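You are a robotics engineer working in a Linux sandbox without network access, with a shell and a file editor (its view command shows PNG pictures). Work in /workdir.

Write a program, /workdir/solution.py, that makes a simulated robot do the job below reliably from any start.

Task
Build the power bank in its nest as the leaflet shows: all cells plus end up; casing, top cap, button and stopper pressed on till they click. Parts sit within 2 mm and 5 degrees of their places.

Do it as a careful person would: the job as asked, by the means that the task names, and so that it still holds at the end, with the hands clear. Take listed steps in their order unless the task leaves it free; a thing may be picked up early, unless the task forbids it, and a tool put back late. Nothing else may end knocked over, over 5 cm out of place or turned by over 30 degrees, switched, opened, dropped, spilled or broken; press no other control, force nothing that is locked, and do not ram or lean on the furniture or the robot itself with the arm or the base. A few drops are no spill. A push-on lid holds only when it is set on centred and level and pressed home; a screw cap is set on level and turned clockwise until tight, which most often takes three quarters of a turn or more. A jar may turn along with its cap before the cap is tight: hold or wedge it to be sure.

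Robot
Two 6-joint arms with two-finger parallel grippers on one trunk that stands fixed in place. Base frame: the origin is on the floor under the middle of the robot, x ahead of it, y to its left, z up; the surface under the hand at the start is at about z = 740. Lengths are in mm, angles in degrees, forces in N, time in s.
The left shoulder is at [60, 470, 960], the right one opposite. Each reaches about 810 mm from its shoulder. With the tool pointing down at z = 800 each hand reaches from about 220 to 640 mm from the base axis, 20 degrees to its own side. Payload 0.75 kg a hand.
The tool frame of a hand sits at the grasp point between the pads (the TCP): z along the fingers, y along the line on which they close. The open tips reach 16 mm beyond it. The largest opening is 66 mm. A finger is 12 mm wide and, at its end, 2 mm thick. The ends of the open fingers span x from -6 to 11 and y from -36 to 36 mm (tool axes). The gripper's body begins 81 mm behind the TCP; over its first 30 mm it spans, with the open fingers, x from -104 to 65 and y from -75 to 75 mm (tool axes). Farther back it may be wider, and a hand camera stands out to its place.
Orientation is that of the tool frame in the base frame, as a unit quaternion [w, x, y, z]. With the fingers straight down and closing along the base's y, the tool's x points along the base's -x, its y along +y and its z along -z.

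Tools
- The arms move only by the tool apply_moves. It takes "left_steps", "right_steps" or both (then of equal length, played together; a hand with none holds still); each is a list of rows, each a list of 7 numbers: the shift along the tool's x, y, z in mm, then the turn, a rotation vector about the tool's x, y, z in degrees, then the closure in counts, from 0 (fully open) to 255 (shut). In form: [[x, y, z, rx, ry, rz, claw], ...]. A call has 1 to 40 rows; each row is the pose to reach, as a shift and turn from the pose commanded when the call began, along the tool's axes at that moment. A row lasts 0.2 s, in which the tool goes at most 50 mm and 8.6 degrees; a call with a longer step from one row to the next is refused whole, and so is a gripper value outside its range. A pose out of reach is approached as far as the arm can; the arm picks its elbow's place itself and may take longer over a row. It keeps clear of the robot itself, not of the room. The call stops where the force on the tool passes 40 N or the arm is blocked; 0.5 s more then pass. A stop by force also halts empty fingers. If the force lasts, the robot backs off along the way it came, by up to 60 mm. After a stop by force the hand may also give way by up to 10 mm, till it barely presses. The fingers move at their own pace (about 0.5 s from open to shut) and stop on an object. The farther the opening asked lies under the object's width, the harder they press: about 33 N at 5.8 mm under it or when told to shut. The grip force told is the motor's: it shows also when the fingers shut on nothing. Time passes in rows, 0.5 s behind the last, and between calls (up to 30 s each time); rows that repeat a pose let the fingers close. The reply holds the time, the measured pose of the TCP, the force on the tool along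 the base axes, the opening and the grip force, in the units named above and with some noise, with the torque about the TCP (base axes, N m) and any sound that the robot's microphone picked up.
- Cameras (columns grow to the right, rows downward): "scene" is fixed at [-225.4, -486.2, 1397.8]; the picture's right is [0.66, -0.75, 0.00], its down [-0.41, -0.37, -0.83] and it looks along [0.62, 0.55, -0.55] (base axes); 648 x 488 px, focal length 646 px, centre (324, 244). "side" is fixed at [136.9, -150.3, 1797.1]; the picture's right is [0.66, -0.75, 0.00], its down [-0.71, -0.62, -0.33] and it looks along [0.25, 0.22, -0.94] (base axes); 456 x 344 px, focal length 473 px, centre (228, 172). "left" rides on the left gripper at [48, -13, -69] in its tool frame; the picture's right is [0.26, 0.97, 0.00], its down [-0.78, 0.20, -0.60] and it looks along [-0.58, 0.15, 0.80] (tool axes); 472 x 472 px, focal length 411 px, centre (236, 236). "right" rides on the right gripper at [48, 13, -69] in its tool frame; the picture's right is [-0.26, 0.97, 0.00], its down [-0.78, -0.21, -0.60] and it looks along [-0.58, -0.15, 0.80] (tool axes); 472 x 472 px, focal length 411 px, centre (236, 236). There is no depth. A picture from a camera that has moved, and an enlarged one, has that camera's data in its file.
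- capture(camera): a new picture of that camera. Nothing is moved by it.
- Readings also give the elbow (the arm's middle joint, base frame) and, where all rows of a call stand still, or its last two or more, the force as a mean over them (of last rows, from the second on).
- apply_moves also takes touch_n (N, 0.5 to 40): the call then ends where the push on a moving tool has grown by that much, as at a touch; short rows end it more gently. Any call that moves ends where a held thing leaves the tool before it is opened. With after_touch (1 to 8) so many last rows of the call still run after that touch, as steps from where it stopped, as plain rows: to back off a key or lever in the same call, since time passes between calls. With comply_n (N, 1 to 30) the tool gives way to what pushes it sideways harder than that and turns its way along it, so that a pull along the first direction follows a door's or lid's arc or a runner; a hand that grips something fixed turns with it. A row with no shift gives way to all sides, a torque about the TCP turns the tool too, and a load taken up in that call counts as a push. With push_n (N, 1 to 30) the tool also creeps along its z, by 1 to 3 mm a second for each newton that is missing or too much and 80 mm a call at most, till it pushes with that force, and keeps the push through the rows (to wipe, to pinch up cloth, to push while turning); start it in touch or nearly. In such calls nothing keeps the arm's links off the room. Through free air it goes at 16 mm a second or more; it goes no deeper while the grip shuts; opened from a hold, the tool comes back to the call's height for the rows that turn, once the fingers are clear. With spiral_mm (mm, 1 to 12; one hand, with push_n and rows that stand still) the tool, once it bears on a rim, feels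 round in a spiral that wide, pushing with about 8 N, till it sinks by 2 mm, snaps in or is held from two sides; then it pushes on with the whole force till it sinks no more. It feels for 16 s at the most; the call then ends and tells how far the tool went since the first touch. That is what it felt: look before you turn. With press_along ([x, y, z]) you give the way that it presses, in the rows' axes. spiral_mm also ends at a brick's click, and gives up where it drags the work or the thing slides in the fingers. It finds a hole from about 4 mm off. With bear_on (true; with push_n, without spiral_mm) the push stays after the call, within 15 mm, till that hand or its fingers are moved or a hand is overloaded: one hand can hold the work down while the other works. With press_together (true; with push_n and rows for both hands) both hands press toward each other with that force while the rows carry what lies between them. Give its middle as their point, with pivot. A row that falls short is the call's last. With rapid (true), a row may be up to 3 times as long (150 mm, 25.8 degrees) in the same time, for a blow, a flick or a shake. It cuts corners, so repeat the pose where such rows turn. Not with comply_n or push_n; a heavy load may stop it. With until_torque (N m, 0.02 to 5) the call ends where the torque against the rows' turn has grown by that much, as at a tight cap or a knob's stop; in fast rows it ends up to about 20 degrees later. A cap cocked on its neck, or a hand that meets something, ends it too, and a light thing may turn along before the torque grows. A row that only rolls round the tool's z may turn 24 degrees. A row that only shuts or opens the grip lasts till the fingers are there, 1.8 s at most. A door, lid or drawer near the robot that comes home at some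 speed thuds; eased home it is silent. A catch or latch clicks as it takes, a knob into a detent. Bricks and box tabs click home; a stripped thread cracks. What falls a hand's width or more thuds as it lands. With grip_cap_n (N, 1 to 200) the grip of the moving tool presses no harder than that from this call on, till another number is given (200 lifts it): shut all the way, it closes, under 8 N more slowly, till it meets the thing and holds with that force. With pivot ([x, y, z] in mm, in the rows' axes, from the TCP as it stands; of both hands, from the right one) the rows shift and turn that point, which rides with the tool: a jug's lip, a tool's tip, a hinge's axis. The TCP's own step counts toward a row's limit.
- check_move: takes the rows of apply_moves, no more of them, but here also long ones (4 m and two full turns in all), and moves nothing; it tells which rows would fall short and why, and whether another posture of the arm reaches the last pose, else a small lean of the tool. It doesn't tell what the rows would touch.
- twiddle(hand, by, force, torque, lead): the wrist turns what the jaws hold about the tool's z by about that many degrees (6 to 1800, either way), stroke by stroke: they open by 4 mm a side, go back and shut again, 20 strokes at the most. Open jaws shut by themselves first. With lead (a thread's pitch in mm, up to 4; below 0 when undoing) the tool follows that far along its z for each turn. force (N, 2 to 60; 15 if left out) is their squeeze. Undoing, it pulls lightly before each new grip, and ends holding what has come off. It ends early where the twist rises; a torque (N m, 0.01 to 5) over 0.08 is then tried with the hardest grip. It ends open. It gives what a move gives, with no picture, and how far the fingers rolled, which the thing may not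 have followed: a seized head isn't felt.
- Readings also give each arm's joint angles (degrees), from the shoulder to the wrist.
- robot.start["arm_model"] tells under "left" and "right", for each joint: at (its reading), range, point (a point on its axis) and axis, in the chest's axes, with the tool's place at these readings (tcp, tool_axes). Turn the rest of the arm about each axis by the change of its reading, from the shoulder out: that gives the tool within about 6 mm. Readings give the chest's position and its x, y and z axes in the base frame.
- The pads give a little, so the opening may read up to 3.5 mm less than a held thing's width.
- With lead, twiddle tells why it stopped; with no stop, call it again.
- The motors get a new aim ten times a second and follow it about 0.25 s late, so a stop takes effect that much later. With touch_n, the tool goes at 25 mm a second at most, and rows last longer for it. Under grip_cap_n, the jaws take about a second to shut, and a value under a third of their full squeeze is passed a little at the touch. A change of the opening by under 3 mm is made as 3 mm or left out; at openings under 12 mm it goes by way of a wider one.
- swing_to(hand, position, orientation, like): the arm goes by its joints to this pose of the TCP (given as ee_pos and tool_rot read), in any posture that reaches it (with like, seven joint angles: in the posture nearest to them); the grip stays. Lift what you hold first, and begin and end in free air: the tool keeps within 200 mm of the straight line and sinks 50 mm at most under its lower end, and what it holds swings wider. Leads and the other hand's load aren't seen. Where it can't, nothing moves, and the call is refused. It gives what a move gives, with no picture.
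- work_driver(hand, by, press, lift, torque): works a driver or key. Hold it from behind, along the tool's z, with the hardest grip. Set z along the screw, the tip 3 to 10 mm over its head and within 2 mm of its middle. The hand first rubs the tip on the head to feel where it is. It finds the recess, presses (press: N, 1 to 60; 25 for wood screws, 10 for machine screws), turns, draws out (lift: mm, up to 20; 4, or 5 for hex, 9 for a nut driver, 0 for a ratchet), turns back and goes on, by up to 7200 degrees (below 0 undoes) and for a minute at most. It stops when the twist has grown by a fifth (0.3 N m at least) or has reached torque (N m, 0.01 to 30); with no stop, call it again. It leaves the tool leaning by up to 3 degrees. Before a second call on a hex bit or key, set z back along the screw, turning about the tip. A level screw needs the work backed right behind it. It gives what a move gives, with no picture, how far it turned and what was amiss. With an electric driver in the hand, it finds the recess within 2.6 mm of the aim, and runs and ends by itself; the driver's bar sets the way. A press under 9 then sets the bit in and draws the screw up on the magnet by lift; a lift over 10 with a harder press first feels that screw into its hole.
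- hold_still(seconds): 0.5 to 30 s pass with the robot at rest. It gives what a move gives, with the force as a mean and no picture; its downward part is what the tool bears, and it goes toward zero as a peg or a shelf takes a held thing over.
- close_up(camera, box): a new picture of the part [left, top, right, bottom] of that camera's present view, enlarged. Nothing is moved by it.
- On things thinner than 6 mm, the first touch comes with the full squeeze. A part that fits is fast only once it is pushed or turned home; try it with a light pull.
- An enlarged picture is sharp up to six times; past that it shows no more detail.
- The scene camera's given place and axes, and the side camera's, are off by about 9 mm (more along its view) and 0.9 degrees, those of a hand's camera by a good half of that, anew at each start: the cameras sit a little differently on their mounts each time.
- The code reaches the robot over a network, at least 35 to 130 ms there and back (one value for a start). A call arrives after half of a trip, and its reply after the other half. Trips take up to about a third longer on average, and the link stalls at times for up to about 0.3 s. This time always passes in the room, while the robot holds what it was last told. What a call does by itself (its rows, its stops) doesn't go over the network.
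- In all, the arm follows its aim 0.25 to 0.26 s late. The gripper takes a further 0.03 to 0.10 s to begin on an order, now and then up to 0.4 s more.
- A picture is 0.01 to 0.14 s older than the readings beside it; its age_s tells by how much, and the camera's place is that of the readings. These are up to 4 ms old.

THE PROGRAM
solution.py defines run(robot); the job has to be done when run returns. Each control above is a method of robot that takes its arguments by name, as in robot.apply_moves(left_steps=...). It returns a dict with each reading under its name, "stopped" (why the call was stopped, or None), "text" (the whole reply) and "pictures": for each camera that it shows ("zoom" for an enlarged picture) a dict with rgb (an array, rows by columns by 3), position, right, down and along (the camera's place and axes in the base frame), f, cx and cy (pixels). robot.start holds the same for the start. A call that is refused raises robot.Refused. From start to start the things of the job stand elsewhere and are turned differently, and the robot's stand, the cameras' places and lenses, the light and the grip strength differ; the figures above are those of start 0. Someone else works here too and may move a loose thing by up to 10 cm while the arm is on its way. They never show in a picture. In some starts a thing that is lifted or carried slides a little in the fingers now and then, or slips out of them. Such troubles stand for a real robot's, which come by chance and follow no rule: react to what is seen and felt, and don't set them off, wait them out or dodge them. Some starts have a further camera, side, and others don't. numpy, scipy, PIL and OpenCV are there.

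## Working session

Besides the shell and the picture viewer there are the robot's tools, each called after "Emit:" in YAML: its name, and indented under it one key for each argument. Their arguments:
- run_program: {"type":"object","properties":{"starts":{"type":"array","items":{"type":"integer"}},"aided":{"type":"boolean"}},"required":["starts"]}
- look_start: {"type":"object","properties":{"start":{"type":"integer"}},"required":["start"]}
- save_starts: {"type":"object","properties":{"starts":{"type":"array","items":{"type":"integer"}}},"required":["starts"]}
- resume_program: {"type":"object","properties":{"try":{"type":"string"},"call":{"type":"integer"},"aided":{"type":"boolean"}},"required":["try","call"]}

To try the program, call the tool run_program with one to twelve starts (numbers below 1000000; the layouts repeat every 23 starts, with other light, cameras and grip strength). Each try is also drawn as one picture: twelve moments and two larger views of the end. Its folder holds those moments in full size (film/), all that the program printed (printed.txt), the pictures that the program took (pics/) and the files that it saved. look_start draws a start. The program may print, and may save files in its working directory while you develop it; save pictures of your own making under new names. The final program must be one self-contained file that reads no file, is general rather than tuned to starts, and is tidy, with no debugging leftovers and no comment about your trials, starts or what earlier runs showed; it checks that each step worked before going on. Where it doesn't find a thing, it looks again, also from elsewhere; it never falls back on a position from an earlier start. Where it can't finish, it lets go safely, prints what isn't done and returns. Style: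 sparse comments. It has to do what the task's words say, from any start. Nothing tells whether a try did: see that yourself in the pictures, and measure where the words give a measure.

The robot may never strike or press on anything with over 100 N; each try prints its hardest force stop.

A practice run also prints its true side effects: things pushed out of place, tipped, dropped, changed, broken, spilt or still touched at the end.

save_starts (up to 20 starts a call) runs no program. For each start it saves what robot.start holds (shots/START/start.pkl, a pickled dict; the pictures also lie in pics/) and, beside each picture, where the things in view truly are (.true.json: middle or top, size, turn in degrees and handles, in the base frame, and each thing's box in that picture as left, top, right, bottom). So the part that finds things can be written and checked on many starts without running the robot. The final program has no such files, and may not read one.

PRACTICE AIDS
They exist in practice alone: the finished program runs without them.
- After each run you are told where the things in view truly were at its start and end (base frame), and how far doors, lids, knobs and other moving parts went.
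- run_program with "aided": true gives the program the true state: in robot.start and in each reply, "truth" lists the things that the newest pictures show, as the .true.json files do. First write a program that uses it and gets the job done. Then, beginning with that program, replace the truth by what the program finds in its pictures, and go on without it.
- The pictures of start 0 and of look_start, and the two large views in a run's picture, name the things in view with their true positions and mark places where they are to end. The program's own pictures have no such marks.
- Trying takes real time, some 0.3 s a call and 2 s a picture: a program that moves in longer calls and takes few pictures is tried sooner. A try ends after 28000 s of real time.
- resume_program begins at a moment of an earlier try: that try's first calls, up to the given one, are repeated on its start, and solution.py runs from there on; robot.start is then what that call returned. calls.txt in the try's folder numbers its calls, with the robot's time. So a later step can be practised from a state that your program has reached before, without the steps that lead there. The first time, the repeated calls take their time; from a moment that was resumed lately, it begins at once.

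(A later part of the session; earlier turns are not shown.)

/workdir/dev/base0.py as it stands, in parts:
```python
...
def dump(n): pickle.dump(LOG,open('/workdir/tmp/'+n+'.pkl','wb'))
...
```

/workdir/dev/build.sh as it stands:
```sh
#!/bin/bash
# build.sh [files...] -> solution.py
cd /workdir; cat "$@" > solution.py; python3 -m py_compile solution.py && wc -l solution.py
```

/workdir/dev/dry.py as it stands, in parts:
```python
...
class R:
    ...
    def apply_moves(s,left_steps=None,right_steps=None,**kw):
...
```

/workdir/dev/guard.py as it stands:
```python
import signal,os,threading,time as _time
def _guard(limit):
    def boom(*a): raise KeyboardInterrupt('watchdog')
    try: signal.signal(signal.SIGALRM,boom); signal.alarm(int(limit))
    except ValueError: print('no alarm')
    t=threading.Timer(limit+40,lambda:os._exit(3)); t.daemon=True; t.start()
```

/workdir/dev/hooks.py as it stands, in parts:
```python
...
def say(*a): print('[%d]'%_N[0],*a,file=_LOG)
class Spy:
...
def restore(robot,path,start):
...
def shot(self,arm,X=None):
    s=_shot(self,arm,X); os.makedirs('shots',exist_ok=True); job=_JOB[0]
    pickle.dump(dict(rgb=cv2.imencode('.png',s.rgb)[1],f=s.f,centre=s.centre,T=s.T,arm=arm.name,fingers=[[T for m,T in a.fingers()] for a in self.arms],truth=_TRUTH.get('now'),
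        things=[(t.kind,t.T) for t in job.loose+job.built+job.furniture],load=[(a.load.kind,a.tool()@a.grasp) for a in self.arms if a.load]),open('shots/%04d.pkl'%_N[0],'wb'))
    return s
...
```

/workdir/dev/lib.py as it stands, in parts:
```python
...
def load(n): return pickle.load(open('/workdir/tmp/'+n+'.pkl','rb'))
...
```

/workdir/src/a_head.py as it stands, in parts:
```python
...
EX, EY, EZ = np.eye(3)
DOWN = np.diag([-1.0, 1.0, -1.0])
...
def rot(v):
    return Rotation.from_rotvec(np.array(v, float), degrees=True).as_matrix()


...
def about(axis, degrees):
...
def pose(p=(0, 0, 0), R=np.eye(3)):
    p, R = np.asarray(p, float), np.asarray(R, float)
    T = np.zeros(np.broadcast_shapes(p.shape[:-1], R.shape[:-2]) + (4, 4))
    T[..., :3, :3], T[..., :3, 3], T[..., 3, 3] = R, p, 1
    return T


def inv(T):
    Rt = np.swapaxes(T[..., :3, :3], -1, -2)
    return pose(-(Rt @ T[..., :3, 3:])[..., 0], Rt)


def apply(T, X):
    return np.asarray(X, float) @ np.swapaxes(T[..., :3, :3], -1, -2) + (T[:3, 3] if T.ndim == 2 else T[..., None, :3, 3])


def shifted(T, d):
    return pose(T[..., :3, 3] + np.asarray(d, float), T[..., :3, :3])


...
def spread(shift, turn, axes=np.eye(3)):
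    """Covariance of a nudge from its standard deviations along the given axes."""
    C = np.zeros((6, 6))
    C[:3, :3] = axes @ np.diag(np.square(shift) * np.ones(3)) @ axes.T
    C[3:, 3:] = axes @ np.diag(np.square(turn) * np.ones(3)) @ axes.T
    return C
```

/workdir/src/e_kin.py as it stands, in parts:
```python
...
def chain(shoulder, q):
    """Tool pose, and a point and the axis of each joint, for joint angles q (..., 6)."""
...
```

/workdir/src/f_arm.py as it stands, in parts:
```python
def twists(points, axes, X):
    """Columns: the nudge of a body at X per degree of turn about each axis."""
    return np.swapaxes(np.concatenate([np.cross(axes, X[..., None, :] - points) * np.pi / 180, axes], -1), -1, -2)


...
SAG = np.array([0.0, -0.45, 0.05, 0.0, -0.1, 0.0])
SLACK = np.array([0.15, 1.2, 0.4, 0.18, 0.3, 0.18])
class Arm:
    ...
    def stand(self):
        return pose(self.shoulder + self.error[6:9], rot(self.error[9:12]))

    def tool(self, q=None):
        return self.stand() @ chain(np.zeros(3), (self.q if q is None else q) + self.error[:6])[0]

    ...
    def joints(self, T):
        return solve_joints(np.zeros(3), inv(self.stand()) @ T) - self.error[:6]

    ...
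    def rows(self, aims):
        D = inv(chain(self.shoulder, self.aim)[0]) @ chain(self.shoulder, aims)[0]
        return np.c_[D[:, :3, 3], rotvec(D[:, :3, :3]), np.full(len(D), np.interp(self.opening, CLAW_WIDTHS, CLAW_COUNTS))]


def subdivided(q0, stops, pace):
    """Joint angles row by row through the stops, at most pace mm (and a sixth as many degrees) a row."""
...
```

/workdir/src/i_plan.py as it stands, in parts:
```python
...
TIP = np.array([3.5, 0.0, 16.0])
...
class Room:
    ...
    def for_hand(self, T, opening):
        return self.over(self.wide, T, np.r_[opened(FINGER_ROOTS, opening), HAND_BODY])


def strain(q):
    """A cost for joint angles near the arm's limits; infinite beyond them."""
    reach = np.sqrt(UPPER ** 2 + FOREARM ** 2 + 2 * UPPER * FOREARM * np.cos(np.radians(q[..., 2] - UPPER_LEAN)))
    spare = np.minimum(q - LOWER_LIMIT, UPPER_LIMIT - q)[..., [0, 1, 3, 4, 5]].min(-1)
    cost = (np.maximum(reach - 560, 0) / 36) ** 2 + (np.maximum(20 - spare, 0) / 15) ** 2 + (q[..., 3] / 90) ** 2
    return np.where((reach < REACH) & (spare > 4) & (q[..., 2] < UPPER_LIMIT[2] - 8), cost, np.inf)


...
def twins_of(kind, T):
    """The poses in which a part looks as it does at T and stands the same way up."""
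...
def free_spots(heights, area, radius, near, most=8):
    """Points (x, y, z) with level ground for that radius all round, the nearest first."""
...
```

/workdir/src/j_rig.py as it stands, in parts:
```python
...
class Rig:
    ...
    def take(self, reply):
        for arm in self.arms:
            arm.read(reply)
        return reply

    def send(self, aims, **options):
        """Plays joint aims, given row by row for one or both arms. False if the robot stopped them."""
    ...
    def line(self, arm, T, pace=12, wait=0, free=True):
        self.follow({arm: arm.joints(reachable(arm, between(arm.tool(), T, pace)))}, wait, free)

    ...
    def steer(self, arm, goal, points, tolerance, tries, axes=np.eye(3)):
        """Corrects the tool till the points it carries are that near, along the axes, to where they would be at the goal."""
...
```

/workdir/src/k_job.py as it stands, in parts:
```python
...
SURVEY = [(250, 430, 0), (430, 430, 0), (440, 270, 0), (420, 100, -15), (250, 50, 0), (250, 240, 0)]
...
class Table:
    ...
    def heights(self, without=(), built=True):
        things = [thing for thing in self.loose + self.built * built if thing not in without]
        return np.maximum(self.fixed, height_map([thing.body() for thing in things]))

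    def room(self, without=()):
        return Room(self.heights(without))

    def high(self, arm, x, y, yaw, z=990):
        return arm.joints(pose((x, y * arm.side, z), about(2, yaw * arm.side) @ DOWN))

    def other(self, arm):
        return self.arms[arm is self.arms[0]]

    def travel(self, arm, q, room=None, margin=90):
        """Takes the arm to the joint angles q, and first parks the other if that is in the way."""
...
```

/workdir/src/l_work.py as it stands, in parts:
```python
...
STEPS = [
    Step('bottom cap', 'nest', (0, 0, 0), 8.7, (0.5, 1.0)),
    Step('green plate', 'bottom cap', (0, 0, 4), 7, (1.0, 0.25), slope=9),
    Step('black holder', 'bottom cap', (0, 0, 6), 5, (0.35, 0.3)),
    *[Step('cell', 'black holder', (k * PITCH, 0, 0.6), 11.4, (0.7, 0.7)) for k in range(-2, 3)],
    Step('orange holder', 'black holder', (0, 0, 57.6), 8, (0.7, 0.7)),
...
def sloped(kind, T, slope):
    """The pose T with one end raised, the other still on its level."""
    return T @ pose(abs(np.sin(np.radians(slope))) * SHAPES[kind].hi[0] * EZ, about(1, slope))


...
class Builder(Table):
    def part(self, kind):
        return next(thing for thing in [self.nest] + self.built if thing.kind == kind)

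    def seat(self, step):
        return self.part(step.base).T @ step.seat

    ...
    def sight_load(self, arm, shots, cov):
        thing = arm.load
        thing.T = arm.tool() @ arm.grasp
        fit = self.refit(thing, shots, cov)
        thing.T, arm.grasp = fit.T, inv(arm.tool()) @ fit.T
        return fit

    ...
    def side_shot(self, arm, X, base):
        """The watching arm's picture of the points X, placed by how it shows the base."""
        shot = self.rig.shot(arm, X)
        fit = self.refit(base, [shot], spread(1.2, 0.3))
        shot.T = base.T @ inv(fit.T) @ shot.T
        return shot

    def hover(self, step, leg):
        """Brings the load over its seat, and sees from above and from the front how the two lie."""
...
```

View /workdir/tmp/m1.png

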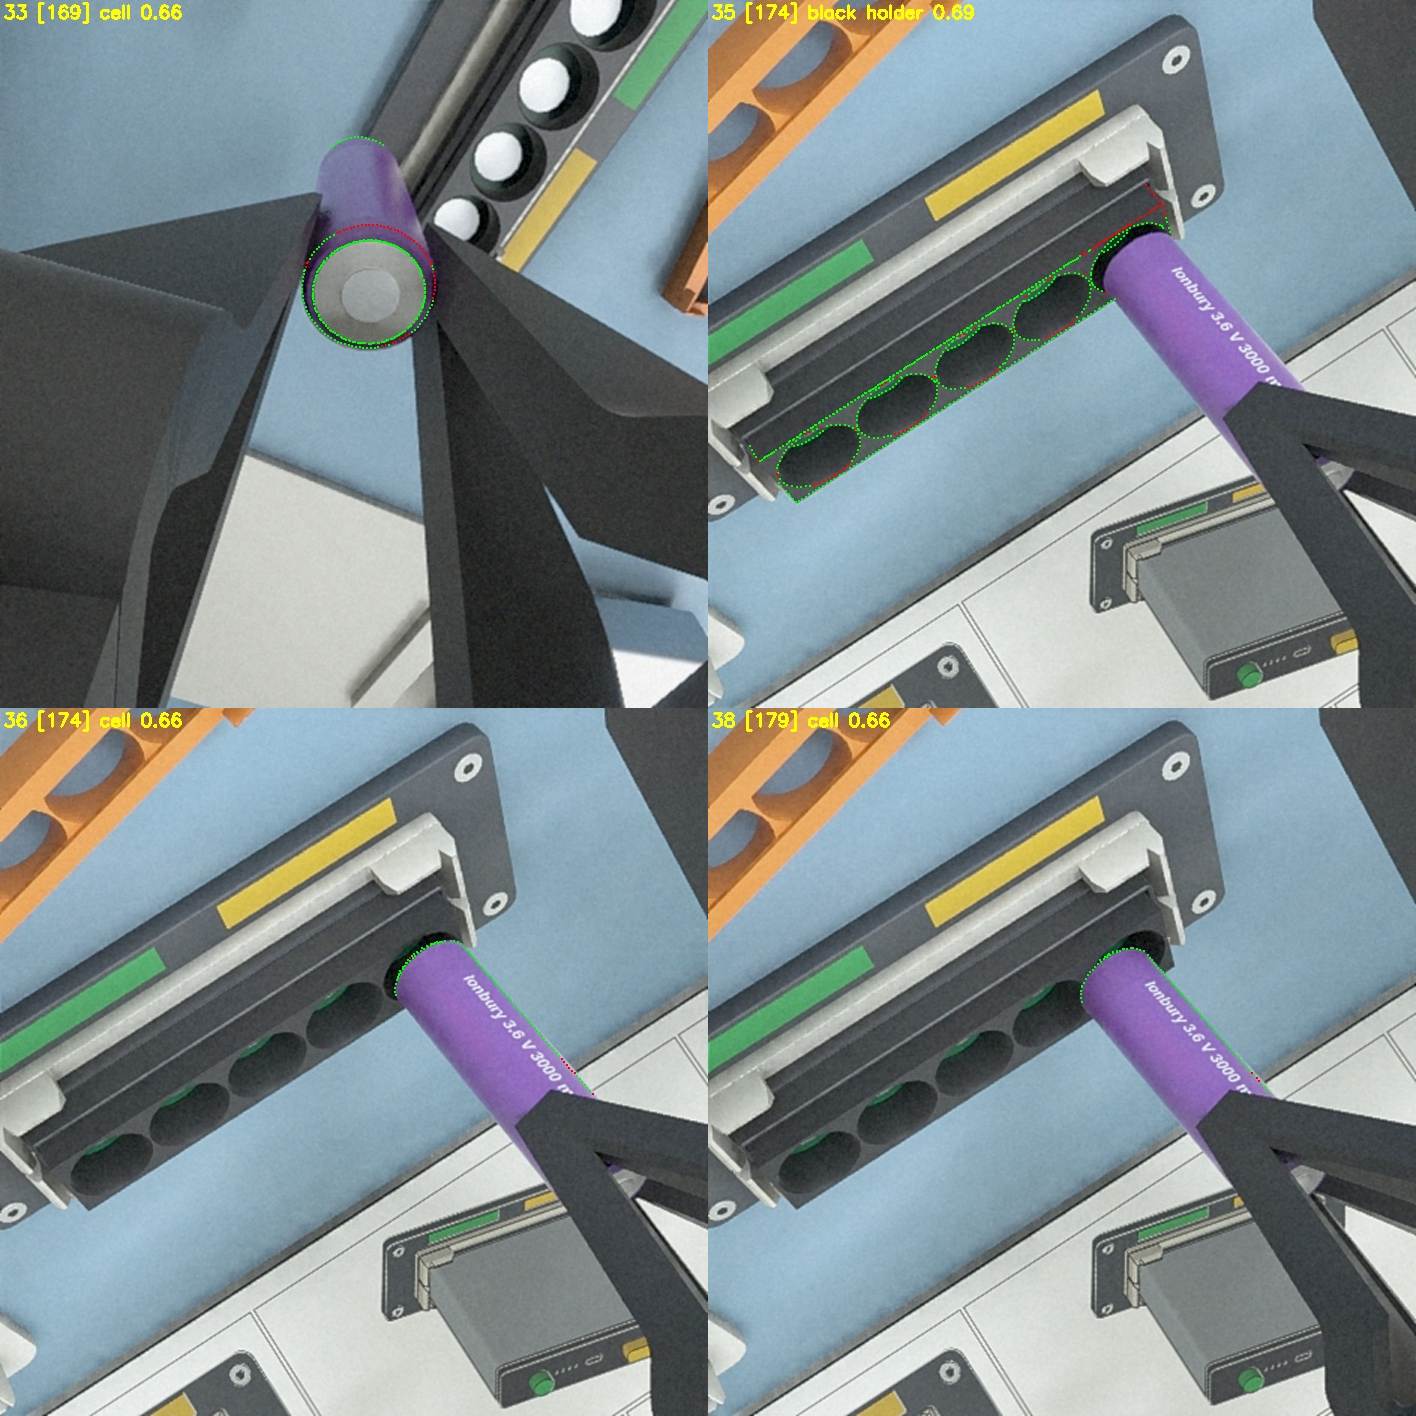

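```bash
cd /workdir
cat > dev/x13.py <<'E'
def run(robot):
    _guard(500); robot=Spy(robot); job=restore(robot,'/workdir/runs/023_start3/s3.pkl',3); rig=job.rig; rig.take(robot.start); L=[]
    K0=np.array([60,350,250,15,40,10])*1000*np.pi/180
    spots=free_spots(job.heights(),job.area,24,(400,0),14); say(np.array(spots))
    for arm,ways in zip(job.arms,(((0,0),(25,-70)),((0,60),(30,0)))):
        for k,(lean,yaw) in enumerate(ways):
            R=about(2,yaw)@DOWN@about(1,-lean*0+lean)
            c=[pose(s+2*EZ-R@TIP,R) for s in spots]; c=[T for T in c if strain(arm.joints(T))<2 and job.room().for_hand(T,0)>10]
            T=c[0] if k==0 else c[-1]; arm.opening=0
            job.travel(arm,arm.joints(shifted(T,25*EZ))); rig.line(arm,T,6); rig.line(arm,shifted(T,-4*EZ),3,free=False); q0=arm.q.copy()
            for F in [(0,0,5),(0,0,10),(0,0,16),(0,0,22),(4,0,22),(-4,0,22),(0,4,22),(0,-4,22),(0,0,22),(0,0,14),(0,0,7),(0,0,0)]:
                Tt,p,ax=chain(arm.shoulder,q0); J=twists(p,ax,apply(Tt,TIP))[:3]*180/np.pi
                aim=q0+arm.sag-(J.T@F)/K0
                ok=rig.send({arm:np.linspace(arm.aim,aim,4)[[1,2,3,3,3]]}); r=rig.reply
                L.append(dict(arm=arm.name,k=k,F=F,aim=arm.aim.copy(),q=arm.q.copy(),q0=q0,sag=arm.sag.copy(),f=arm.force,t=r[arm.name+'_ft_torque'],ok=ok,sh=arm.shoulder))
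            rig.line(arm,shifted(T,30*EZ),10)
    pickle.dump(L,open('K.pkl','wb'))
E
dev/build.sh src/*.py dev/guard.py dev/hooks.py dev/x13.py
```

```text
1844 solution.py
```

Emit:
resume_program:
  try: "023_start3"
  call: 158
  aided: true

```text
start 3: the program ran to its end; ended at 343 s after 66 calls; force stops 0; side effects: none; picture: runs/024_start3/film.png
truly, at the start (base frame, mm): bottom cap middle [336.0, 118.0, 745.0], turned 103.0 degrees; green contact plate middle [393.0, 302.0, 754.0], turned -89.0 degrees; black cell holder middle [470.0, 335.0, 752.0], turned 95.0 degrees; round cell middle [332.0, 24.0, 772.0], turned -109.0 degrees; round cell middle [566.0, -83.0, 778.0], turned -88.0 degrees; round cell middle [647.0, -192.0, 772.0], turned -102.0 degrees; round cell middle [562.0, -264.0, 772.0], turned -143.0 degrees; round cell middle [497.0, -283.0, 772.0], turned -74.0 degrees; orange cell holder middle [415.0, 54.0, 748.0], turned -72.0 degrees; red contact plate middle [503.0, -125.0, 754.0], turned -88.0 degrees; control board middle [447.0, -128.0, 758.0], turned -88.0 degrees; outer casing middle [323.0, 277.0, 760.0], turned 105.0 degrees; top cap middle [387.0, -30.0, 751.0], turned -180.0 degrees; power button middle [448.0, -216.0, 752.0], turned -30.0 degrees; dust stopper middle [313.0, -289.0, 746.0], turned 78.0 degrees; cell mat middle [445.0, -128.0, 750.0], turned -88.0 degrees
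truly, at the end (base frame, mm): bottom cap middle [490.0, 75.0, 755.0], turned -90.0 degrees; green contact plate middle [490.0, 75.0, 755.0], turned -90.0 degrees; black cell holder middle [490.0, 75.0, 762.0], turned -90.0 degrees; round cell middle [332.0, 24.0, 772.0], turned -109.0 degrees; round cell middle [567.0, -83.0, 778.0], turned -88.0 degrees; round cell middle [647.0, -192.0, 772.0], turned -102.0 degrees; round cell middle [562.0, -264.0, 772.0], turned -143.0 degrees; round cell middle [497.0, -283.0, 772.0], turned -74.0 degrees; orange cell holder middle [415.0, 54.0, 748.0], turned -72.0 degrees; red contact plate middle [504.0, -126.0, 754.0], turned -88.0 degrees; control board middle [448.0, -128.0, 758.0], turned -88.0 degrees; outer casing middle [321.0, 267.0, 760.0], turned 105.0 degrees; top cap middle [388.0, -30.0, 751.0], turned -180.0 degrees; cell mat middle [446.0, -128.0, 750.0], turned -88.0 degrees; flat battery pack middle [365.0, -460.0, 756.0], turned -90.0 degrees; narrow parts mat middle [451.0, 294.0, 746.0], turned -88.0 degrees
```

```bash
cd /workdir && cat > dev/t34.py <<'E'
from lib import *
L=pickle.load(open(glob.glob('/workdir/runs/024_start3/K.pkl')[0],'rb')); A=[];B=[]
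for d in L:
    T,p,ax=chain(d['sh'],d['q']); J=twists(p,ax,T[:3,3]); J[:3]*=180/np.pi; tau=J.T@np.r_[d['f'],np.array(d['t'])*1000]/1000
    e=d['aim']-d['q']-d['sag']; T0=chain(d['sh'],d['q0'])[0]
    print(d['arm'][0],d['F'],'f',d['f'],'tip',apply(T,TIP)-apply(T0,TIP),'e',e,'tau',-tau); A.append(e); B.append(-tau)
A,B=np.array(A),np.array(B)
print([(np.polyfit(np.radians(A[:,i]),B[:,i],1).round(1),np.corrcoef(A[:,i],B[:,i])[0,1].round(2)) for i in range(6)])
E
cd dev && timeout 100 python3 t34.py
```

```text
l (0, 0, 5) f [-2.06  3.38  0.67] tip [0.38 0.52 0.06] e [ 0.02  0.34  0.57 -0.35 -0.34 -0.06] tau [-0.15 -0.32 -0.93 -0.   -0.68 -0.  ]
l (0, 0, 10) f [0.06 0.47 6.62] tip [0.48 0.46 0.04] e [-0.    0.81  0.85 -0.42 -0.3  -0.08] tau [-0.19  3.68  1.75 -0.1  -0.06  0.01]
l (0, 0, 16) f [ 5.21 -7.05 12.74] tip [0.4  0.45 0.07] e [ 0.    1.58  0.81 -0.58  0.09 -0.07] tau [-0.08  8.78  6.07 -0.09  1.55 -0.01]
l (0, 0, 22) f [ 1.73 -1.74 12.39] tip [0.27 0.49 0.07] e [-0.08  2.14  1.18 -0.47  0.05 -0.16] tau [-0.2   7.67  4.38 -0.17  0.66 -0.01]
l (4, 0, 22) f [15.03 -2.81 13.11] tip [-0.25  0.42  0.17] e [-1.95  2.27  1.28 -2.58  0.73  0.03] tau [-5.96  9.84  7.27 -2.35  2.37 -0.02]
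l (-4, 0, 22) f [-11.94   0.11  14.78] tip [-0.07  0.41 -0.15] e [ 1.8   2.08  0.91  1.83 -0.55  0.32] tau [ 5.38  6.9   1.93  2.09 -1.38  0.07]
l (0, 4, 22) f [ 3.1   9.03 17.04] tip [-0.15  0.15  0.06] e [-1.31  2.06  0.85 -2.05 -0.88 -0.04] tau [-4.27  8.38  2.89 -1.64 -1.25 -0.11]
l (0, -4, 22) f [  3.52 -16.63  11.7 ] tip [-0.29  1.68  0.12] e [1.18 2.36 1.22 1.13 0.94 0.32] tau [ 3.65 10.    8.35  1.41  3.36  0.19]
l (0, 0, 22) f [ 4.54 -4.7  14.81] tip [-0.26  1.62  0.17] e [-0.1   2.25  0.97 -0.46 -0.07  0.19] tau [-0.63  9.46  5.92 -0.18  1.07  0.08]
l (0, 0, 14) f [ 0.73 -0.37  6.91] tip [-0.23  1.65  0.13] e [-0.11  1.51  0.47 -0.26 -0.04  0.15] tau [-0.19  3.93  2.03 -0.07  0.03 -0.03]
l (0, 0, 7) f [-6.32  9.04  1.43] tip [0.58 0.79 0.78] e [-0.06  0.6   0.68 -0.25 -0.43 -0.02] tau [-0.07 -1.28 -2.87  0.07 -2.06  0.02]
l (0, 0, 0) f [-4.13  5.75  0.47] tip [ 1.91 -0.35  2.65] e [-0.07 -0.04  0.63 -0.17 -0.54 -0.06] tau [ 0.01 -1.13 -2.03  0.07 -1.39  0.  ]
l (0, 0, 5) f [2.68 0.47 9.24] tip [ 0.17  0.04 -0.21] e [-0.12  0.31  0.26 -0.74 -0.58 -0.19] tau [-0.71  4.11  2.06 -0.92 -0.57 -0.04]
l (0, 0, 10) f [ 3.62  2.73 11.55] tip [ 0.1  -0.02 -0.39] e [-0.34  0.71  0.44 -1.19 -1.06 -0.07] tau [-1.75  4.97  2.24 -1.49 -0.91 -0.03]
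l (0, 0, 16) f [ 1.63  5.9  16.46] tip [-0.01 -0.17 -0.58] e [-0.63  1.27  0.53 -1.69 -1.48 -0.18] tau [-2.56  6.4   1.84 -1.84 -1.91  0.  ]
l (0, 0, 22) f [ 0.78  8.37 23.31] tip [ 0.01 -0.25 -0.84] e [-1.11  2.01  0.41 -1.85 -1.54 -0.3 ] tau [-3.23  8.79  2.15 -2.39 -2.89 -0.1 ]
l (4, 0, 22) f [ 7.68 14.53 19.75] tip [-0.61 -0.85 -0.68] e [-1.98  2.19  0.69 -3.61 -0.69 -0.36] tau [-6.92  8.18  2.81 -4.05 -1.89 -0.01]
l (-4, 0, 22) f [-10.53   5.99  22.47] tip [ 0.2  -1.34 -0.95] e [-0.15  1.96  0.02  0.17 -2.12 -0.07] tau [-0.22  6.78 -0.99 -0.23 -4.27  0.02]
l (0, 4, 22) f [ 1.46 15.4  21.96] tip [-2.18 -9.02 -0.9 ] e [-2.05  2.14  0.27 -2.63 -1.63 -0.13] tau [-6.04  7.68  0.78 -3.32 -3.39 -0.02]
l (0, -4, 22) f [-2.32 -5.47 12.86] tip [-2.22 -8.71 -0.87] e [ 0.95  2.31  0.61  1.21 -0.13 -0.28] tau [ 2.48  5.89  2.84  0.76 -0.42  0.04]
l (0, 0, 22) f [ 0.88  3.16 18.28] tip [-2.14 -8.91 -0.86] e [-0.43  2.22  0.42 -0.96 -0.87 -0.24] tau [-1.36  7.49  2.66 -1.32 -1.64 -0.01]
l (0, 0, 14) f [-0.6   0.71  8.7 ] tip [-2.15 -8.9  -0.6 ] e [-0.3   1.66  0.13  0.29 -0.02 -0.16] tau [-0.19  3.64  1.28 -0.3  -0.69  0.06]
l (0, 0, 7) f [-5.23  3.67  1.27] tip [-3.1  -5.54  0.62] e [-0.01  1.   -0.05  0.47 -0.24 -0.3 ] tau [-0.27 -0.59 -2.    0.23 -1.15  0.01]
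l (0, 0, 0) f [-1.17  1.02 -0.36] tip [ 0.41 -1.23  2.19] e [-0.01  0.52 -0.31  0.21  0.39 -0.16] tau [-0.12 -0.39 -0.56  0.05 -0.2  -0.01]
r (0, 0, 5) f [-4.84 -7.88  1.  ] tip [2.29 3.58 4.89] e [ 0.    0.55  1.15  0.02 -0.01  0.04] tau [ 0.18 -1.11 -2.18 -0.   -1.69 -0.02]
r (0, 0, 10) f [0.96 0.71 1.42] tip [1.9  1.89 2.57] e [-0.02  0.81  1.5   0.29 -0.16  0.01] tau [0.2  0.94 0.62 0.08 0.11 0.05]
r (0, 0, 16) f [1.01 1.08 7.36] tip [ 0.56  0.76 -0.58] e [-0.02  1.23  1.62  0.2   0.04  0.02] tau [0.14 4.59 2.53 0.08 0.29 0.01]
r (0, 0, 22) f [-0.46 -1.39  9.79] tip [ 0.56  0.76 -0.7 ] e [-0.02  1.84  1.94  0.24  0.2   0.02] tau [ 0.22  5.63  2.62  0.14 -0.06  0.  ]
r (4, 0, 22) f [16.19  8.08 11.16] tip [-2.81  1.44 -0.62] e [1.85 2.05 1.84 1.97 0.75 0.32] tau [5.35 9.75 7.73 2.01 3.16 0.12]
r (-4, 0, 22) f [-14.65  -4.86  11.66] tip [ 0.29 -0.82 -0.6 ] e [-2.03  1.98  1.36 -1.83 -0.49 -0.12] tau [-5.58  4.34 -0.08 -2.06 -2.35 -0.11]
r (0, 4, 22) f [ 1.41 13.37 10.83] tip [ 0.56 -1.07 -0.66] e [-1.38  1.93  2.24 -0.82  0.76 -0.5 ] tau [-3.57  8.82  6.59 -1.26  2.45 -0.09]
r (0, -4, 22) f [ 6.95 -2.75 16.61] tip [ 0.53 -0.66 -0.63] e [ 1.37  2.04  1.06  1.68 -0.59  0.09] tau [4.25 9.68 4.91 1.62 0.02 0.1 ]
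r (0, 0, 22) f [-1.96 -4.5   9.93] tip [ 0.34 -1.04 -0.52] e [ 0.14  2.24  1.16 -0.    0.45  0.06] tau [ 0.49  5.    1.67  0.15 -0.74 -0.  ]
r (0, 0, 14) f [-3.45 -5.36  5.91] tip [ 0.35 -1.06 -0.49] e [ 0.04  1.16  1.25  0.23 -0.23 -0.14] tau [ 0.08  2.21 -0.06 -0.01 -1.19 -0.04]
r (0, 0, 7) f [-4.49 -7.43  1.17] tip [1.25 1.29 1.99] e [-0.03  0.38  1.47  0.25 -0.53 -0.16] tau [ 0.17 -0.96 -2.    0.08 -1.61  0.02]
r (0, 0, 0) f [-2.77 -4.46  0.32] tip [3.9  5.14 6.69] e [-0.1  -0.32  1.93  0.41 -0.66 -0.17] tau [ 0.06 -0.97 -1.49  0.02 -1.16  0.02]
r (0, 0, 5) f [-1.57 -1.6   0.24] tip [3.91 0.49 0.5 ] e [-0.03  0.41  0.6  -0.45 -0.29 -0.11] tau [-0.07 -0.47 -0.87  0.09 -0.55 -0.04]
r (0, 0, 10) f [-3.17 -1.34  7.82] tip [ 4.58 -0.08 -0.01] e [-0.26  0.79  0.88 -0.81 -0.78 -0.21] tau [-0.67  2.82  0.25 -0.55 -1.21 -0.02]
r (0, 0, 16) f [-1.37  2.25 15.24] tip [ 4.91 -0.18 -0.18] e [-0.47  1.37  0.98 -1.63 -1.17 -0.19] tau [-1.12  6.63  2.65 -1.39 -1.34 -0.06]
r (0, 0, 22) f [-5.02  2.07 20.23] tip [ 4.91 -0.31 -0.31] e [-0.82  1.93  1.16 -2.19 -1.68 -0.23] tau [-2.3   8.29  2.56 -1.98 -2.25 -0.06]
r (4, 0, 22) f [ 6.17  2.53 16.56] tip [ 4.77  0.08 -0.25] e [ 0.39  2.14  1.3  -0.56 -0.56 -0.2 ] tau [ 1.33  8.55  5.1  -0.56 -0.1   0.03]
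r (-4, 0, 22) f [-17.29   1.71  19.12] tip [ 5.3  -0.73 -0.27] e [-2.21  2.    0.69 -3.39 -2.31 -0.1 ] tau [-6.4   5.86 -0.98 -3.22 -4.09 -0.06]
r (0, 4, 22) f [-8.85 12.99 17.14] tip [ 5.51 -1.01 -0.34] e [-2.14  2.24  1.19 -4.05 -0.68  0.01] tau [-6.7   8.24  4.05 -4.13 -0.92 -0.03]
r (0, -4, 22) f [ -5.96 -11.18  15.2 ] tip [ 5.79  0.18 -0.16] e [ 0.3   2.04  0.66  0.38 -1.84 -0.13] tau [ 1.09  4.04 -1.81  0.58 -3.58  0.  ]
r (0, 0, 22) f [-5.65  1.9  17.71] tip [ 5.81 -0.21 -0.3 ] e [-0.85  2.15  0.89 -2.   -1.17 -0.21] tau [-2.41  7.23  2.09 -1.93 -1.98 -0.06]
r (0, 0, 14) f [-5.96 -1.84  5.41] tip [ 5.76 -0.03 -0.02] e [-0.83  1.59  0.59 -0.29 -0.28 -0.12] tau [-1.51  1.39 -0.91 -0.55 -1.37  0.01]
r (0, 0, 7) f [-4.82 -3.83  1.16] tip [5.91 0.46 3.26] e [-0.22  1.04  0.68 -0.07 -0.4  -0.08] tau [-0.56 -0.59 -1.84  0.15 -1.12  0.03]
r (0, 0, 0) f [-3.94 -2.93  0.13] tip [2.68 5.36 7.23] e [-0.27  0.56  0.78 -0.01 -0.34 -0.08] tau [-0.54 -0.78 -1.56  0.15 -0.81  0.03]
[(array([171.8,   0. ]), np.float64(0.99)), (array([242.9,  -1.5]), np.float64(0.85)), (array([118.2,  -0.2]), np.float64(0.38)), (array([58.1, -0. ]), np.float64(0.98)), (array([110.7,   0.1]), np.float64(0.87)), (array([11.5,  0. ]), np.float64(0.59))]
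```

```bash
cd /workdir/dev && cat > t35.py <<'E'
from lib import *
L=pickle.load(open('/workdir/runs/024_start3/K.pkl','rb'))
for d in L[::12]: print(d['arm'],d['q0'],d['sag'])
for s in (3,13):
  for k in range(0,12):
    D=pickle.load(open('/workdir/runs/023_start%d/s%d.pkl'%(s,k),'rb')); print(s,k,*[a['sag'] for a in D['arms']])
E
timeout 100 python3 t35.py
```

```text
left [-55.48  58.24  53.42   2.82  68.55 -54.95] [ 0.   -0.67  0.27  0.38 -0.23 -0.12]
left [-36.19  45.6   82.2   17.21  73.11  27.6 ] [ 0.   -0.61  0.27  0.38 -0.05 -0.04]
right [56.94 63.1  44.01 -0.49 69.6  -3.05] [ 0.12 -0.74 -0.63 -0.03 -0.28  0.15]
right [41.65 49.43 76.41 19.88 74.89 33.43] [ 0.12 -0.8  -0.44  0.2   0.07  0.07]
3 0 [-0.12 -0.35  0.02  0.51 -0.18 -0.38] [ 0.03 -0.99  0.63  0.24 -0.37 -0.5 ]
3 1 [ 0.04 -0.86  0.38  0.25 -0.44 -0.14] [ 0.26 -0.25 -0.19  0.25  0.07 -0.23]
3 2 [ 0.05 -0.75  0.34  0.58 -0.34 -0.26] [-0.1  -0.4  -0.09  0.14  0.06 -0.33]
3 3 [ 0.   -0.69  0.2   0.38 -0.2  -0.12] [ 0.05 -0.24 -0.12  0.16  0.1  -0.1 ]
3 4 [ 0.05 -0.6   0.18  0.3   0.07 -0.14] [ 0.28 -0.36 -0.12  0.02  0.18  0.28]
3 5 [-0.03 -0.12 -0.04 -0.05  0.08  0.03] [ 0.01 -0.96  0.31  0.21 -0.2  -0.27]
3 6 [ 0.06 -0.26 -0.05 -0.2   0.18  0.34] [-0.1  -1.1   0.3   0.17 -0.33 -0.18]
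3 7 [ 0.05 -0.25  0.13 -0.04 -0.08  0.14] [ 0.02 -1.05  0.15 -0.07 -0.06  0.02]
3 8 [ 0.2   0.03 -0.2  -0.09  0.01  0.35] [-0.05 -1.13  0.57  0.1  -0.59 -0.32]
3 9 [ 0.08 -0.73  0.05  0.23 -0.13 -0.14] [-0.05 -0.49  0.02  0.04  0.02  0.02]
3 10 [-0.09 -0.06 -0.29  0.21  0.17 -0.13] [-0.09 -1.22  0.43  0.24 -0.6  -0.37]
3 11 [-0.01 -0.71  0.04  0.24 -0.17 -0.07] [ 0.06 -0.51  0.08 -0.05 -0.11  0.26]
13 0 [-0.45  0.44 -0.2   0.82 -0.11 -0.56] [ 0.07 -0.79  0.21  0.03  0.03  0.08]
13 1 [-0.05 -0.64  0.05  0.24  0.05 -0.03] [ 0.16 -0.59  0.15  0.19 -0.12  0.17]
13 2 [ 0.07 -0.52 -0.16  0.11 -0.12 -0.08] [ 0.13 -0.33  0.15  0.02 -0.2   0.34]
13 3 [ 0.07 -0.68  0.19  0.04 -0.16  0.1 ] [ 0.08 -0.29  0.13  0.2  -0.23  0.2 ]
13 4 [ 0.04 -0.19  0.02 -0.05 -0.18  0.11] [ 0.   -0.79  0.13  0.46 -0.18 -0.17]
13 5 [ 0.08  0.02 -0.07 -0.18 -0.19  0.26] [ 0.09 -0.92  0.03  0.15 -0.15  0.09]
13 6 [-0.09 -0.11  0.16  0.16 -0.17 -0.21] [-0.08 -1.06  0.45  0.72 -0.52 -0.31]
13 7 [-0.31  0.12 -0.24  0.02  0.11 -0.29] [-0.01 -1.23  0.85  0.39 -0.66  0.03]
13 8 [ 0.03 -0.52 -0.02  0.26 -0.16 -0.01] [ 0.03 -0.67  0.3   0.23 -0.14  0.11]
13 9 [-0.33 -0.17  0.1   0.4  -0.08 -0.49] [ 0.01 -0.7  -0.13  0.31 -0.03 -0.01]
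13 10 [-0.13 -0.11  0.02  0.18 -0.16 -0.25] [ 0.01 -0.88  0.11  0.42 -0.22 -0.42]
13 11 [-0.22 -0.05  0.18  0.28 -0.29 -0.39] [-0.14 -1.08  0.39  0.42 -0.22 -0.32]
```

```bash
cd /workdir
cat > dev/xlib.py <<'E'
STIFF=np.array([172,255,227,58,110,12])*1000*np.pi/180
SENDS=[]
_send=Rig.send
def send(self,aims,**o):
    b={a:(a.q.copy(),a.aim.copy()) for a in aims}; ok=_send(self,aims,**o)
    for a in aims: SENDS.append((_N[0],a.name,*b[a],np.array(aims[a]),a.q.copy(),a.force.copy(),a.load and a.load.kind,ok))
    if len(SENDS)%20==0: pickle.dump(SENDS,open('sends.pkl','wb'))
    return ok
Rig.send=send
def give(arm,q,point,F):
    _,p,h=chain(np.zeros(3),q+arm.error[:6]); B=arm.stand()
    J=twists(apply(B,p),h@B[:3,:3].T,apply(arm.tool(q),point))[:3]*180/np.pi
    return J.T@F/STIFF
def bear(rig,arm,T,point,force,rows=3,hold=1):
    q=arm.joints(T); aim=q+SAG+give(arm,q,point,-force*EZ)+np.array([0,.6,0,0,0,0])*(force>0)
    return rig.send({arm:np.linspace(arm.aim,aim,rows+1)[list(range(1,rows+1))+[rows]*hold]})
class FakeLeg: pass
def fakeleg(job,arm,step,release=None):
    L=FakeLeg(); L.arm=arm; c=[sloped(arm.load.kind,T,s) for T in twins_of(arm.load.kind,job.seat(step)) for s in {step.slope,-step.slope}]
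    L.end=min(c,key=lambda T:float(strain(arm.joints(T@inv(arm.grasp))))+20*((T@inv(arm.grasp))[:3,1]@job.nest.T[:3,0])**2); L.release=release or arm.width+14; L.last=True
    return L
E
cat > dev/x14.py <<'E'
def run(robot):
    _guard(900); robot=Spy(robot); job=restore(robot,'/workdir/runs/023_start3/h3_0.pkl',3); rig=job.rig; rig.take(robot.start)
    arm=job.arms[0]; step=STEPS[4]; leg=fakeleg(job,arm,step); end=job.hover(step,leg); base=job.part(step.base); W=job.other(arm); ax=job.nest.T[:3,:3]
    rel=inv(base.T)@end
    def off(): return ax.T@((arm.tool()@arm.grasp)[:3,3]-(base.T@rel)[:3,3])
    def at(x,y,h,R=np.eye(3)): E=base.T@rel; return pose(E[:3,3]+ax@(x,y,h),R@E[:3,:3])@inv(arm.grasp)
    def look(): job.sight_load(arm,[rig.shot(arm),job.side_shot(W,job.X,base)],spread(1,1.5))
    for method in ('push','spiral','tilt'):
        for n,(x,y) in enumerate([(0,0),(1.5,0),(-1.5,0),(0,1.5),(0,-1.5),(2.5,0),(-2.5,0),(0,2.5),(0,-2.5)]):
            if method!='push' and n in(0,1,2,3,4): continue
            pt=arm.grasp[:3,3]; R=rot(9*ax[:,1]) if method=='tilt' else np.eye(3); dx=-2.5*(method=='tilt')
            rig.line(arm,at(x+dx,y,17,R),5)
            if n%2==1: look()
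            rig.steer(arm,at(x+dx,y,13+1.4*(method=='tilt'),R),pt[None],(.5,.5,1),8,ax); o=[off()]
            if method=='spiral':
                r=rig.take(robot.apply_moves(left_steps=arm.rows(np.repeat(arm.aim[None],3,0)).tolist(),push_n=6,spiral_mm=4,press_along=(arm.tool()[:3,:3].T@-EZ).tolist())); o.append(off())
                rig.take(robot.apply_moves(left_steps=[[0,0,-1,0,0,0,255]],touch_n=.5)); say(rig.reply['text'])
                T=arm.tool(); rig.take(robot.apply_moves(left_steps=[[0,0,-25,0,0,0,255]])); arm.aim=arm.q+SAG+SLACK*np.sign(arm.q-arm.joints(T))
            elif method=='push':
                rig.line(arm,at(x,y,9),2,free=False); o.append(off())
                for f in (7,14):
                    if o[-1][2]>7: bear(rig,arm,at(x,y,o[-1][2]),pt,f); o.append(off())
                bear(rig,arm,arm.tool(),pt,0,hold=0)
            else:
                rig.line(arm,at(x+dx,y,9,R),2,free=False); o.append(off())
                rig.line(arm,at(x+3,y,7,R),2,free=False); o.append(off())
                rig.line(arm,at(0,0,3),2,free=False); o.append(off())
            say('TRIAL',method,x,y,*o,arm.force)
            rig.line(arm,shifted(arm.tool(),(15-off()[2])*EZ),4)
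    pickle.dump(SENDS,open('sends.pkl','wb'))
E
dev/build.sh src/*.py dev/guard.py dev/hooks.py dev/xlib.py dev/x14.py
```

```text
1878 solution.py
```

Emit:
resume_program:
  try: "023_start3"
  call: 167
  aided: true

```text
start 3: the program ran to its end; ended at 520 s after 214 calls; force stops 0; side effects: pb cell0 is still touched; picture: runs/025_start3/film.png
truly, at the start (base frame, mm): bottom cap middle [336.0, 118.0, 745.0], turned 103.0 degrees; green contact plate middle [393.0, 302.0, 754.0], turned -89.0 degrees; black cell holder middle [470.0, 335.0, 752.0], turned 95.0 degrees; round cell middle [332.0, 24.0, 772.0], turned -109.0 degrees; round cell middle [566.0, -83.0, 778.0], turned -88.0 degrees; round cell middle [647.0, -192.0, 772.0], turned -102.0 degrees; round cell middle [562.0, -264.0, 772.0], turned -143.0 degrees; round cell middle [497.0, -283.0, 772.0], turned -74.0 degrees; orange cell holder middle [415.0, 54.0, 748.0], turned -72.0 degrees; red contact plate middle [503.0, -125.0, 754.0], turned -88.0 degrees; control board middle [447.0, -128.0, 758.0], turned -88.0 degrees; outer casing middle [323.0, 277.0, 760.0], turned 105.0 degrees; top cap middle [387.0, -30.0, 751.0], turned -180.0 degrees; power button middle [448.0, -216.0, 752.0], turned -30.0 degrees; dust stopper middle [313.0, -289.0, 746.0], turned 78.0 degrees; cell mat middle [445.0, -128.0, 750.0], turned -88.0 degrees
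truly, at the end (base frame, mm): bottom cap middle [490.0, 75.0, 755.0], turned -90.0 degrees; green contact plate middle [490.0, 76.0, 755.0], turned -90.0 degrees; black cell holder middle [484.0, 76.0, 765.0], turned -90.0 degrees; round cell middle [494.0, 90.0, 805.0], turned -101.0 degrees; round cell middle [566.0, -83.0, 778.0], turned -88.0 degrees; round cell middle [647.0, -192.0, 772.0], turned -102.0 degrees; round cell middle [562.0, -264.0, 772.0], turned -143.0 degrees; round cell middle [497.0, -283.0, 772.0], turned -74.0 degrees; orange cell holder middle [415.0, 54.0, 748.0], turned -72.0 degrees; red contact plate middle [503.0, -125.0, 754.0], turned -88.0 degrees; control board middle [447.0, -128.0, 758.0], turned -88.0 degrees; outer casing middle [323.0, 277.0, 760.0], turned 105.0 degrees; top cap middle [387.0, -30.0, 751.0], turned -180.0 degrees; leaflet middle [719.0, 75.0, 873.0], turned -90.0 degrees; narrow parts mat middle [454.0, 303.0, 746.0], turned -89.0 degrees; cell mat middle [445.0, -128.0, 750.0], turned -88.0 degrees
```

```bash
cd /workdir; grep -E "TRIAL|spiral|fit#.*cell" runs/025_start3/log.txt | cut -c1-420
```

```text
[169] fit#1 cell s0.66 n306 moved [ 0.38 -0.5  -0.08 -0.42  0.44 -0.  ] [521.1  87.5 820. ] yaw -0.7 tilt 0.7 TRUE [524.0, 93.0, 821.0] yaw -110 tilt 0 z[788.0, 853.0]
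[174] fit#4 cell s0.63 n378 moved [ 0.79  0.62 -0.14  0.52 -0.75 -0.  ] [485.1  90.5 805. ] yaw -0.7 tilt 1.0 TRUE [487.0, 96.0, 806.0] yaw -110 tilt 1 z[773.0, 838.0]
[186] TRIAL push 0 0 [ 0.06  0.06 13.69] [ 1.88  1.12 11.64] [-1.38 -2.64  6.62] [-5.9  5.5 -1.6]
[190] fit#6 cell s0.56 n379 moved [-0.14 -1.26  0.55 -0.97  0.09 -0.01] [487.4  87.7 806.3] yaw -0.2 tilt 1.2 TRUE [490.0, 93.0, 807.0] yaw -110 tilt 1 z[774.0, 839.0]
[199] TRIAL push 1.5 0 [ 1.84 -0.19 12.04] [ 2.24  1.9  11.  ] [ 1.63  0.01 10.24] [ 1.97 -0.07  9.33] [-0.1  0.8  0.2]
[206] TRIAL push -1.5 0 [-1.88 -0.19 12.9 ] [-0.29  1.6  11.61] [-1.34 -1.69  7.25] [-3.97 -1.77 -0.4 ] [-4.2  3.8 -2.3]
[210] fit#8 cell s0.46 n398 moved [ 1.21 -3.9   0.65 -4.34 -1.4  -0.08] [492.9  85.6 811.3] yaw -0.0 tilt 5.9 TRUE [496.0, 91.0, 811.0] yaw -108 tilt 6 z[778.0, 845.0]
[220] TRIAL push 0 1.5 [-0.09  1.65 12.96] [-1.41  0.87 10.89] [-1.14 -0.82  4.11] [0.8 0.1 0.4]
[229] TRIAL push 0 -1.5 [-0.42 -1.34 11.9 ] [ 1.67 -0.99 11.26] [ 0.19 -2.94  8.11] [-3.5  -1.17  0.01] [ 3.9 -3.2 -0.5]
[233] fit#10 cell s0.54 n374 moved [ 0.46 -3.26 -0.01 -3.86 -0.53 -0.02] [487.1  87.4 808.1] yaw -0.2 tilt 4.1 TRUE [490.0, 93.0, 808.0] yaw -105 tilt 4 z[775.0, 842.0]
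[243] TRIAL push 2.5 0 [ 1.94  0.06 13.63] [ 2.61  0.58 10.55] [ 3.11  0.52 10.  ] [2.05 0.45 9.49] [-4.3  3.7 -0.8]
[256] TRIAL push -2.5 0 [-2.68  1.68 12.53] [-1.78  0.49  7.83] [-2.72 -1.03  3.74] [-2.2  3.9 -1.3]
[260] fit#12 cell s0.57 n386 moved [-0.7  -2.11  0.09 -2.5   0.78 -0.02] [489.4  89.4 808.7] yaw -0.3 tilt 2.8 TRUE [492.0, 95.0, 809.0] yaw -104 tilt 2 z[776.0, 842.0]
[268] TRIAL push 0 2.5 [-0.45  2.92 13.7 ] [-0.01  3.03 10.98] [0.01 3.09 9.66] [-0.22  2.78  9.28] [-1.3  1.5 -0.2]
[282] TRIAL push 0 -2.5 [-1.08 -3.07 10.92] [ 2.38 -1.48 11.48] [ 1.86 -3.49  9.64] [ 0.35 -3.19  9.  ] [-4.1  4.5  1.1]
[286] fit#14 cell s0.64 n372 moved [-0.4  -1.87  0.31 -2.35  0.42 -0.02] [487.4  86.9 808.3] yaw -0.3 tilt 2.8 TRUE [490.0, 93.0, 808.0] yaw -103 tilt 2 z[775.0, 841.0]
   290 t376/222 l n3 [486.2, 88.7, 827.3] F [10.7, -9.8, 8.6] w 16.7 33.0 {'push_n': 6, 'spiral_mm': 4, 'press_along': [0.07372220748002128, -0.015079146231697482, 0.997164808581408]}  the left tool went since the first touch: [-9.8, -2.1, -0.9]
[292] TRIAL spiral 2.5 0 [ 2.17  0.1  13.16] [ 9.42 -2.22  8.9 ] [-3.6  3.3 -2.2]
   303 t397/258 l n3 [487.6, 91.1, 817.1] F [-4.7, 4.4, -0.6] w 16.7 33.3 {'push_n': 6, 'spiral_mm': 4, 'press_along': [0.10731485294395902, 0.008161727131738296, 0.9941915854340366]} stopped in row 3 (left hand): it sank and bears again, or is held from two sides; the commanded pose is now the measured one the left tool went since the first touch: [-8.3, -1.5, -10.6] | stopped in row 3 (left hand): it sank and bears
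[305] TRIAL spiral -2.5 0 [-3.26  0.65 16.04] [ 5.42  1.86 -1.63] [ 1.9 -0.4 -4.5]
[309] fit#16 cell s0.51 n434 moved [-0.1   3.65  0.68  3.49 -0.06  0.03] [487.7  91.2 807.3] yaw -0.3 tilt 3.6 TRUE [490.0, 96.0, 809.0] yaw -102 tilt 4 z[776.0, 842.0]
   314 t409/279 l n3 [500.5, 89.2, 820.5] F [0.0, -0.8, 4.6] w 16.7 33.2 {'push_n': 6, 'spiral_mm': 4, 'press_along': [0.09742795478938217, 0.0048178223655818255, 0.9952309190400045]} stopped in row 3 (left hand): it sank and bears again, or is held from two sides; the commanded pose is now the measured one the left tool went since the first touch: [2.9, 2.2, -8.0] | stopped in row 3 (left hand): it sank and bears ag
[316] TRIAL spiral 0 2.5 [-0.42  2.2  13.36] [ 3.99 13.21  2.37] [-2.8  3.8 -2.6]
   327 t437/335 l n3 [492.8, 95.5, 819.5] F [9.5, -5.1, 7.4] w 16.7 33.1 {'push_n': 6, 'spiral_mm': 4, 'press_along': [0.05938660388661889, -0.01824523930183693, 0.9980683055390711]}  the left tool went since the first touch: [-1.7, 1.1, -1.4]
[329] TRIAL spiral 0 -2.5 [-0.27 -2.1  11.28] [-0.92  3.77  1.65] [-2.2  2.6 -3.2]
[333] fit#18 cell s0.53 n517 moved [ 1.53 -0.16  1.27 -0.23 -1.68 -0.22] [487.7  86.  831. ] yaw -0.6 tilt 8.2 TRUE [490.0, 91.0, 832.0] yaw -101 tilt 8 z[798.0, 866.0]
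[344] TRIAL tilt 2.5 0 [ 2.5   2.68 17.9 ] [-6.19 -6.4  20.64] [ 1.54 -4.02 23.38] [ 5.84  5.38 16.63] [10.1 -8.5 -2.6]
[352] TRIAL tilt -2.5 0 [-4.86 -0.46 15.09] [-6.76 -0.09 24.51] [-6.53 -6.27 19.79] [ 4.52  3.84 16.65] [10.6 -9.5 -0.8]
[356] fit#20 cell s0.45 n434 moved [-1.33 -1.32  0.18 -0.92  1.47  0.17] [483.6  92.9 820.6] yaw -0.5 tilt 6.7 TRUE [486.0, 98.0, 821.0] yaw -101 tilt 7 z[788.0, 855.0]
[367] TRIAL tilt 0 2.5 [-3.1   1.27 11.33] [-6.21 -0.34 22.69] [-5.21 -2.77 20.23] [ 4.6   3.96 16.7 ] [ 7.  -6.2 -1. ]
[380] TRIAL tilt 0 -2.5 [-2.02 -2.71 11.93] [-3.92 -2.68 23.06] [-0.36 -5.99 20.73] [ 5.01  4.04 16.45] [ 11.  -10.3  -1.6]
```

```bash
cd /workdir
cat > dev/x15.py <<'E'
def sync(rig,arm,q):
    T=chain(arm.shoulder,q)[0]; x,y,z,w=Rotation.from_matrix(T[:3,:3]).as_quat()
    r=rig.take(rig.robot.swing_to(hand=arm.name,position=T[:3,3].tolist(),orientation=[w,x,y,z])); arm.aim=q.copy(); say(r['text'],arm.aim-arm.q)
def run(robot):
    _guard(600); robot=Spy(robot); job=Builder(robot); rig=job.rig; rng=np.random.default_rng(0)
    if os.getcwd().endswith('start3'):
        for arm in job.arms: sync(rig,arm,job.high(arm,*SURVEY[0]))
    for k in range(26):
        goal={}
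        for arm in job.arms:
            for _ in range(99):
                q=arm.joints(pose((rng.uniform(280,560),arm.side*rng.uniform(170,420),rng.uniform(900,960)),about(2,rng.uniform(-90,90))@DOWN@about(1,rng.uniform(-10,35))))
                if strain(q)<1: break
            goal[arm]=q
        rig.send({a:subdivided(a.aim,[q],42) for a,q in goal.items()})
        for j in range(4):
            n=(2,4,8,4)[(k+j)%4]; rig.send({a:np.linspace(a.aim,a.aim+rng.choice([-1,1],6)*rng.uniform(1,2.5,6)*(1,1.5,1.3,1,1,1)*(.6,1,1,1,1,1),n+1)[1:] for a in job.arms})
    pickle.dump(SENDS,open('sends.pkl','wb'))
E
dev/build.sh src/*.py dev/guard.py dev/hooks.py dev/xlib.py dev/x15.py
```

```text
1866 solution.py
```

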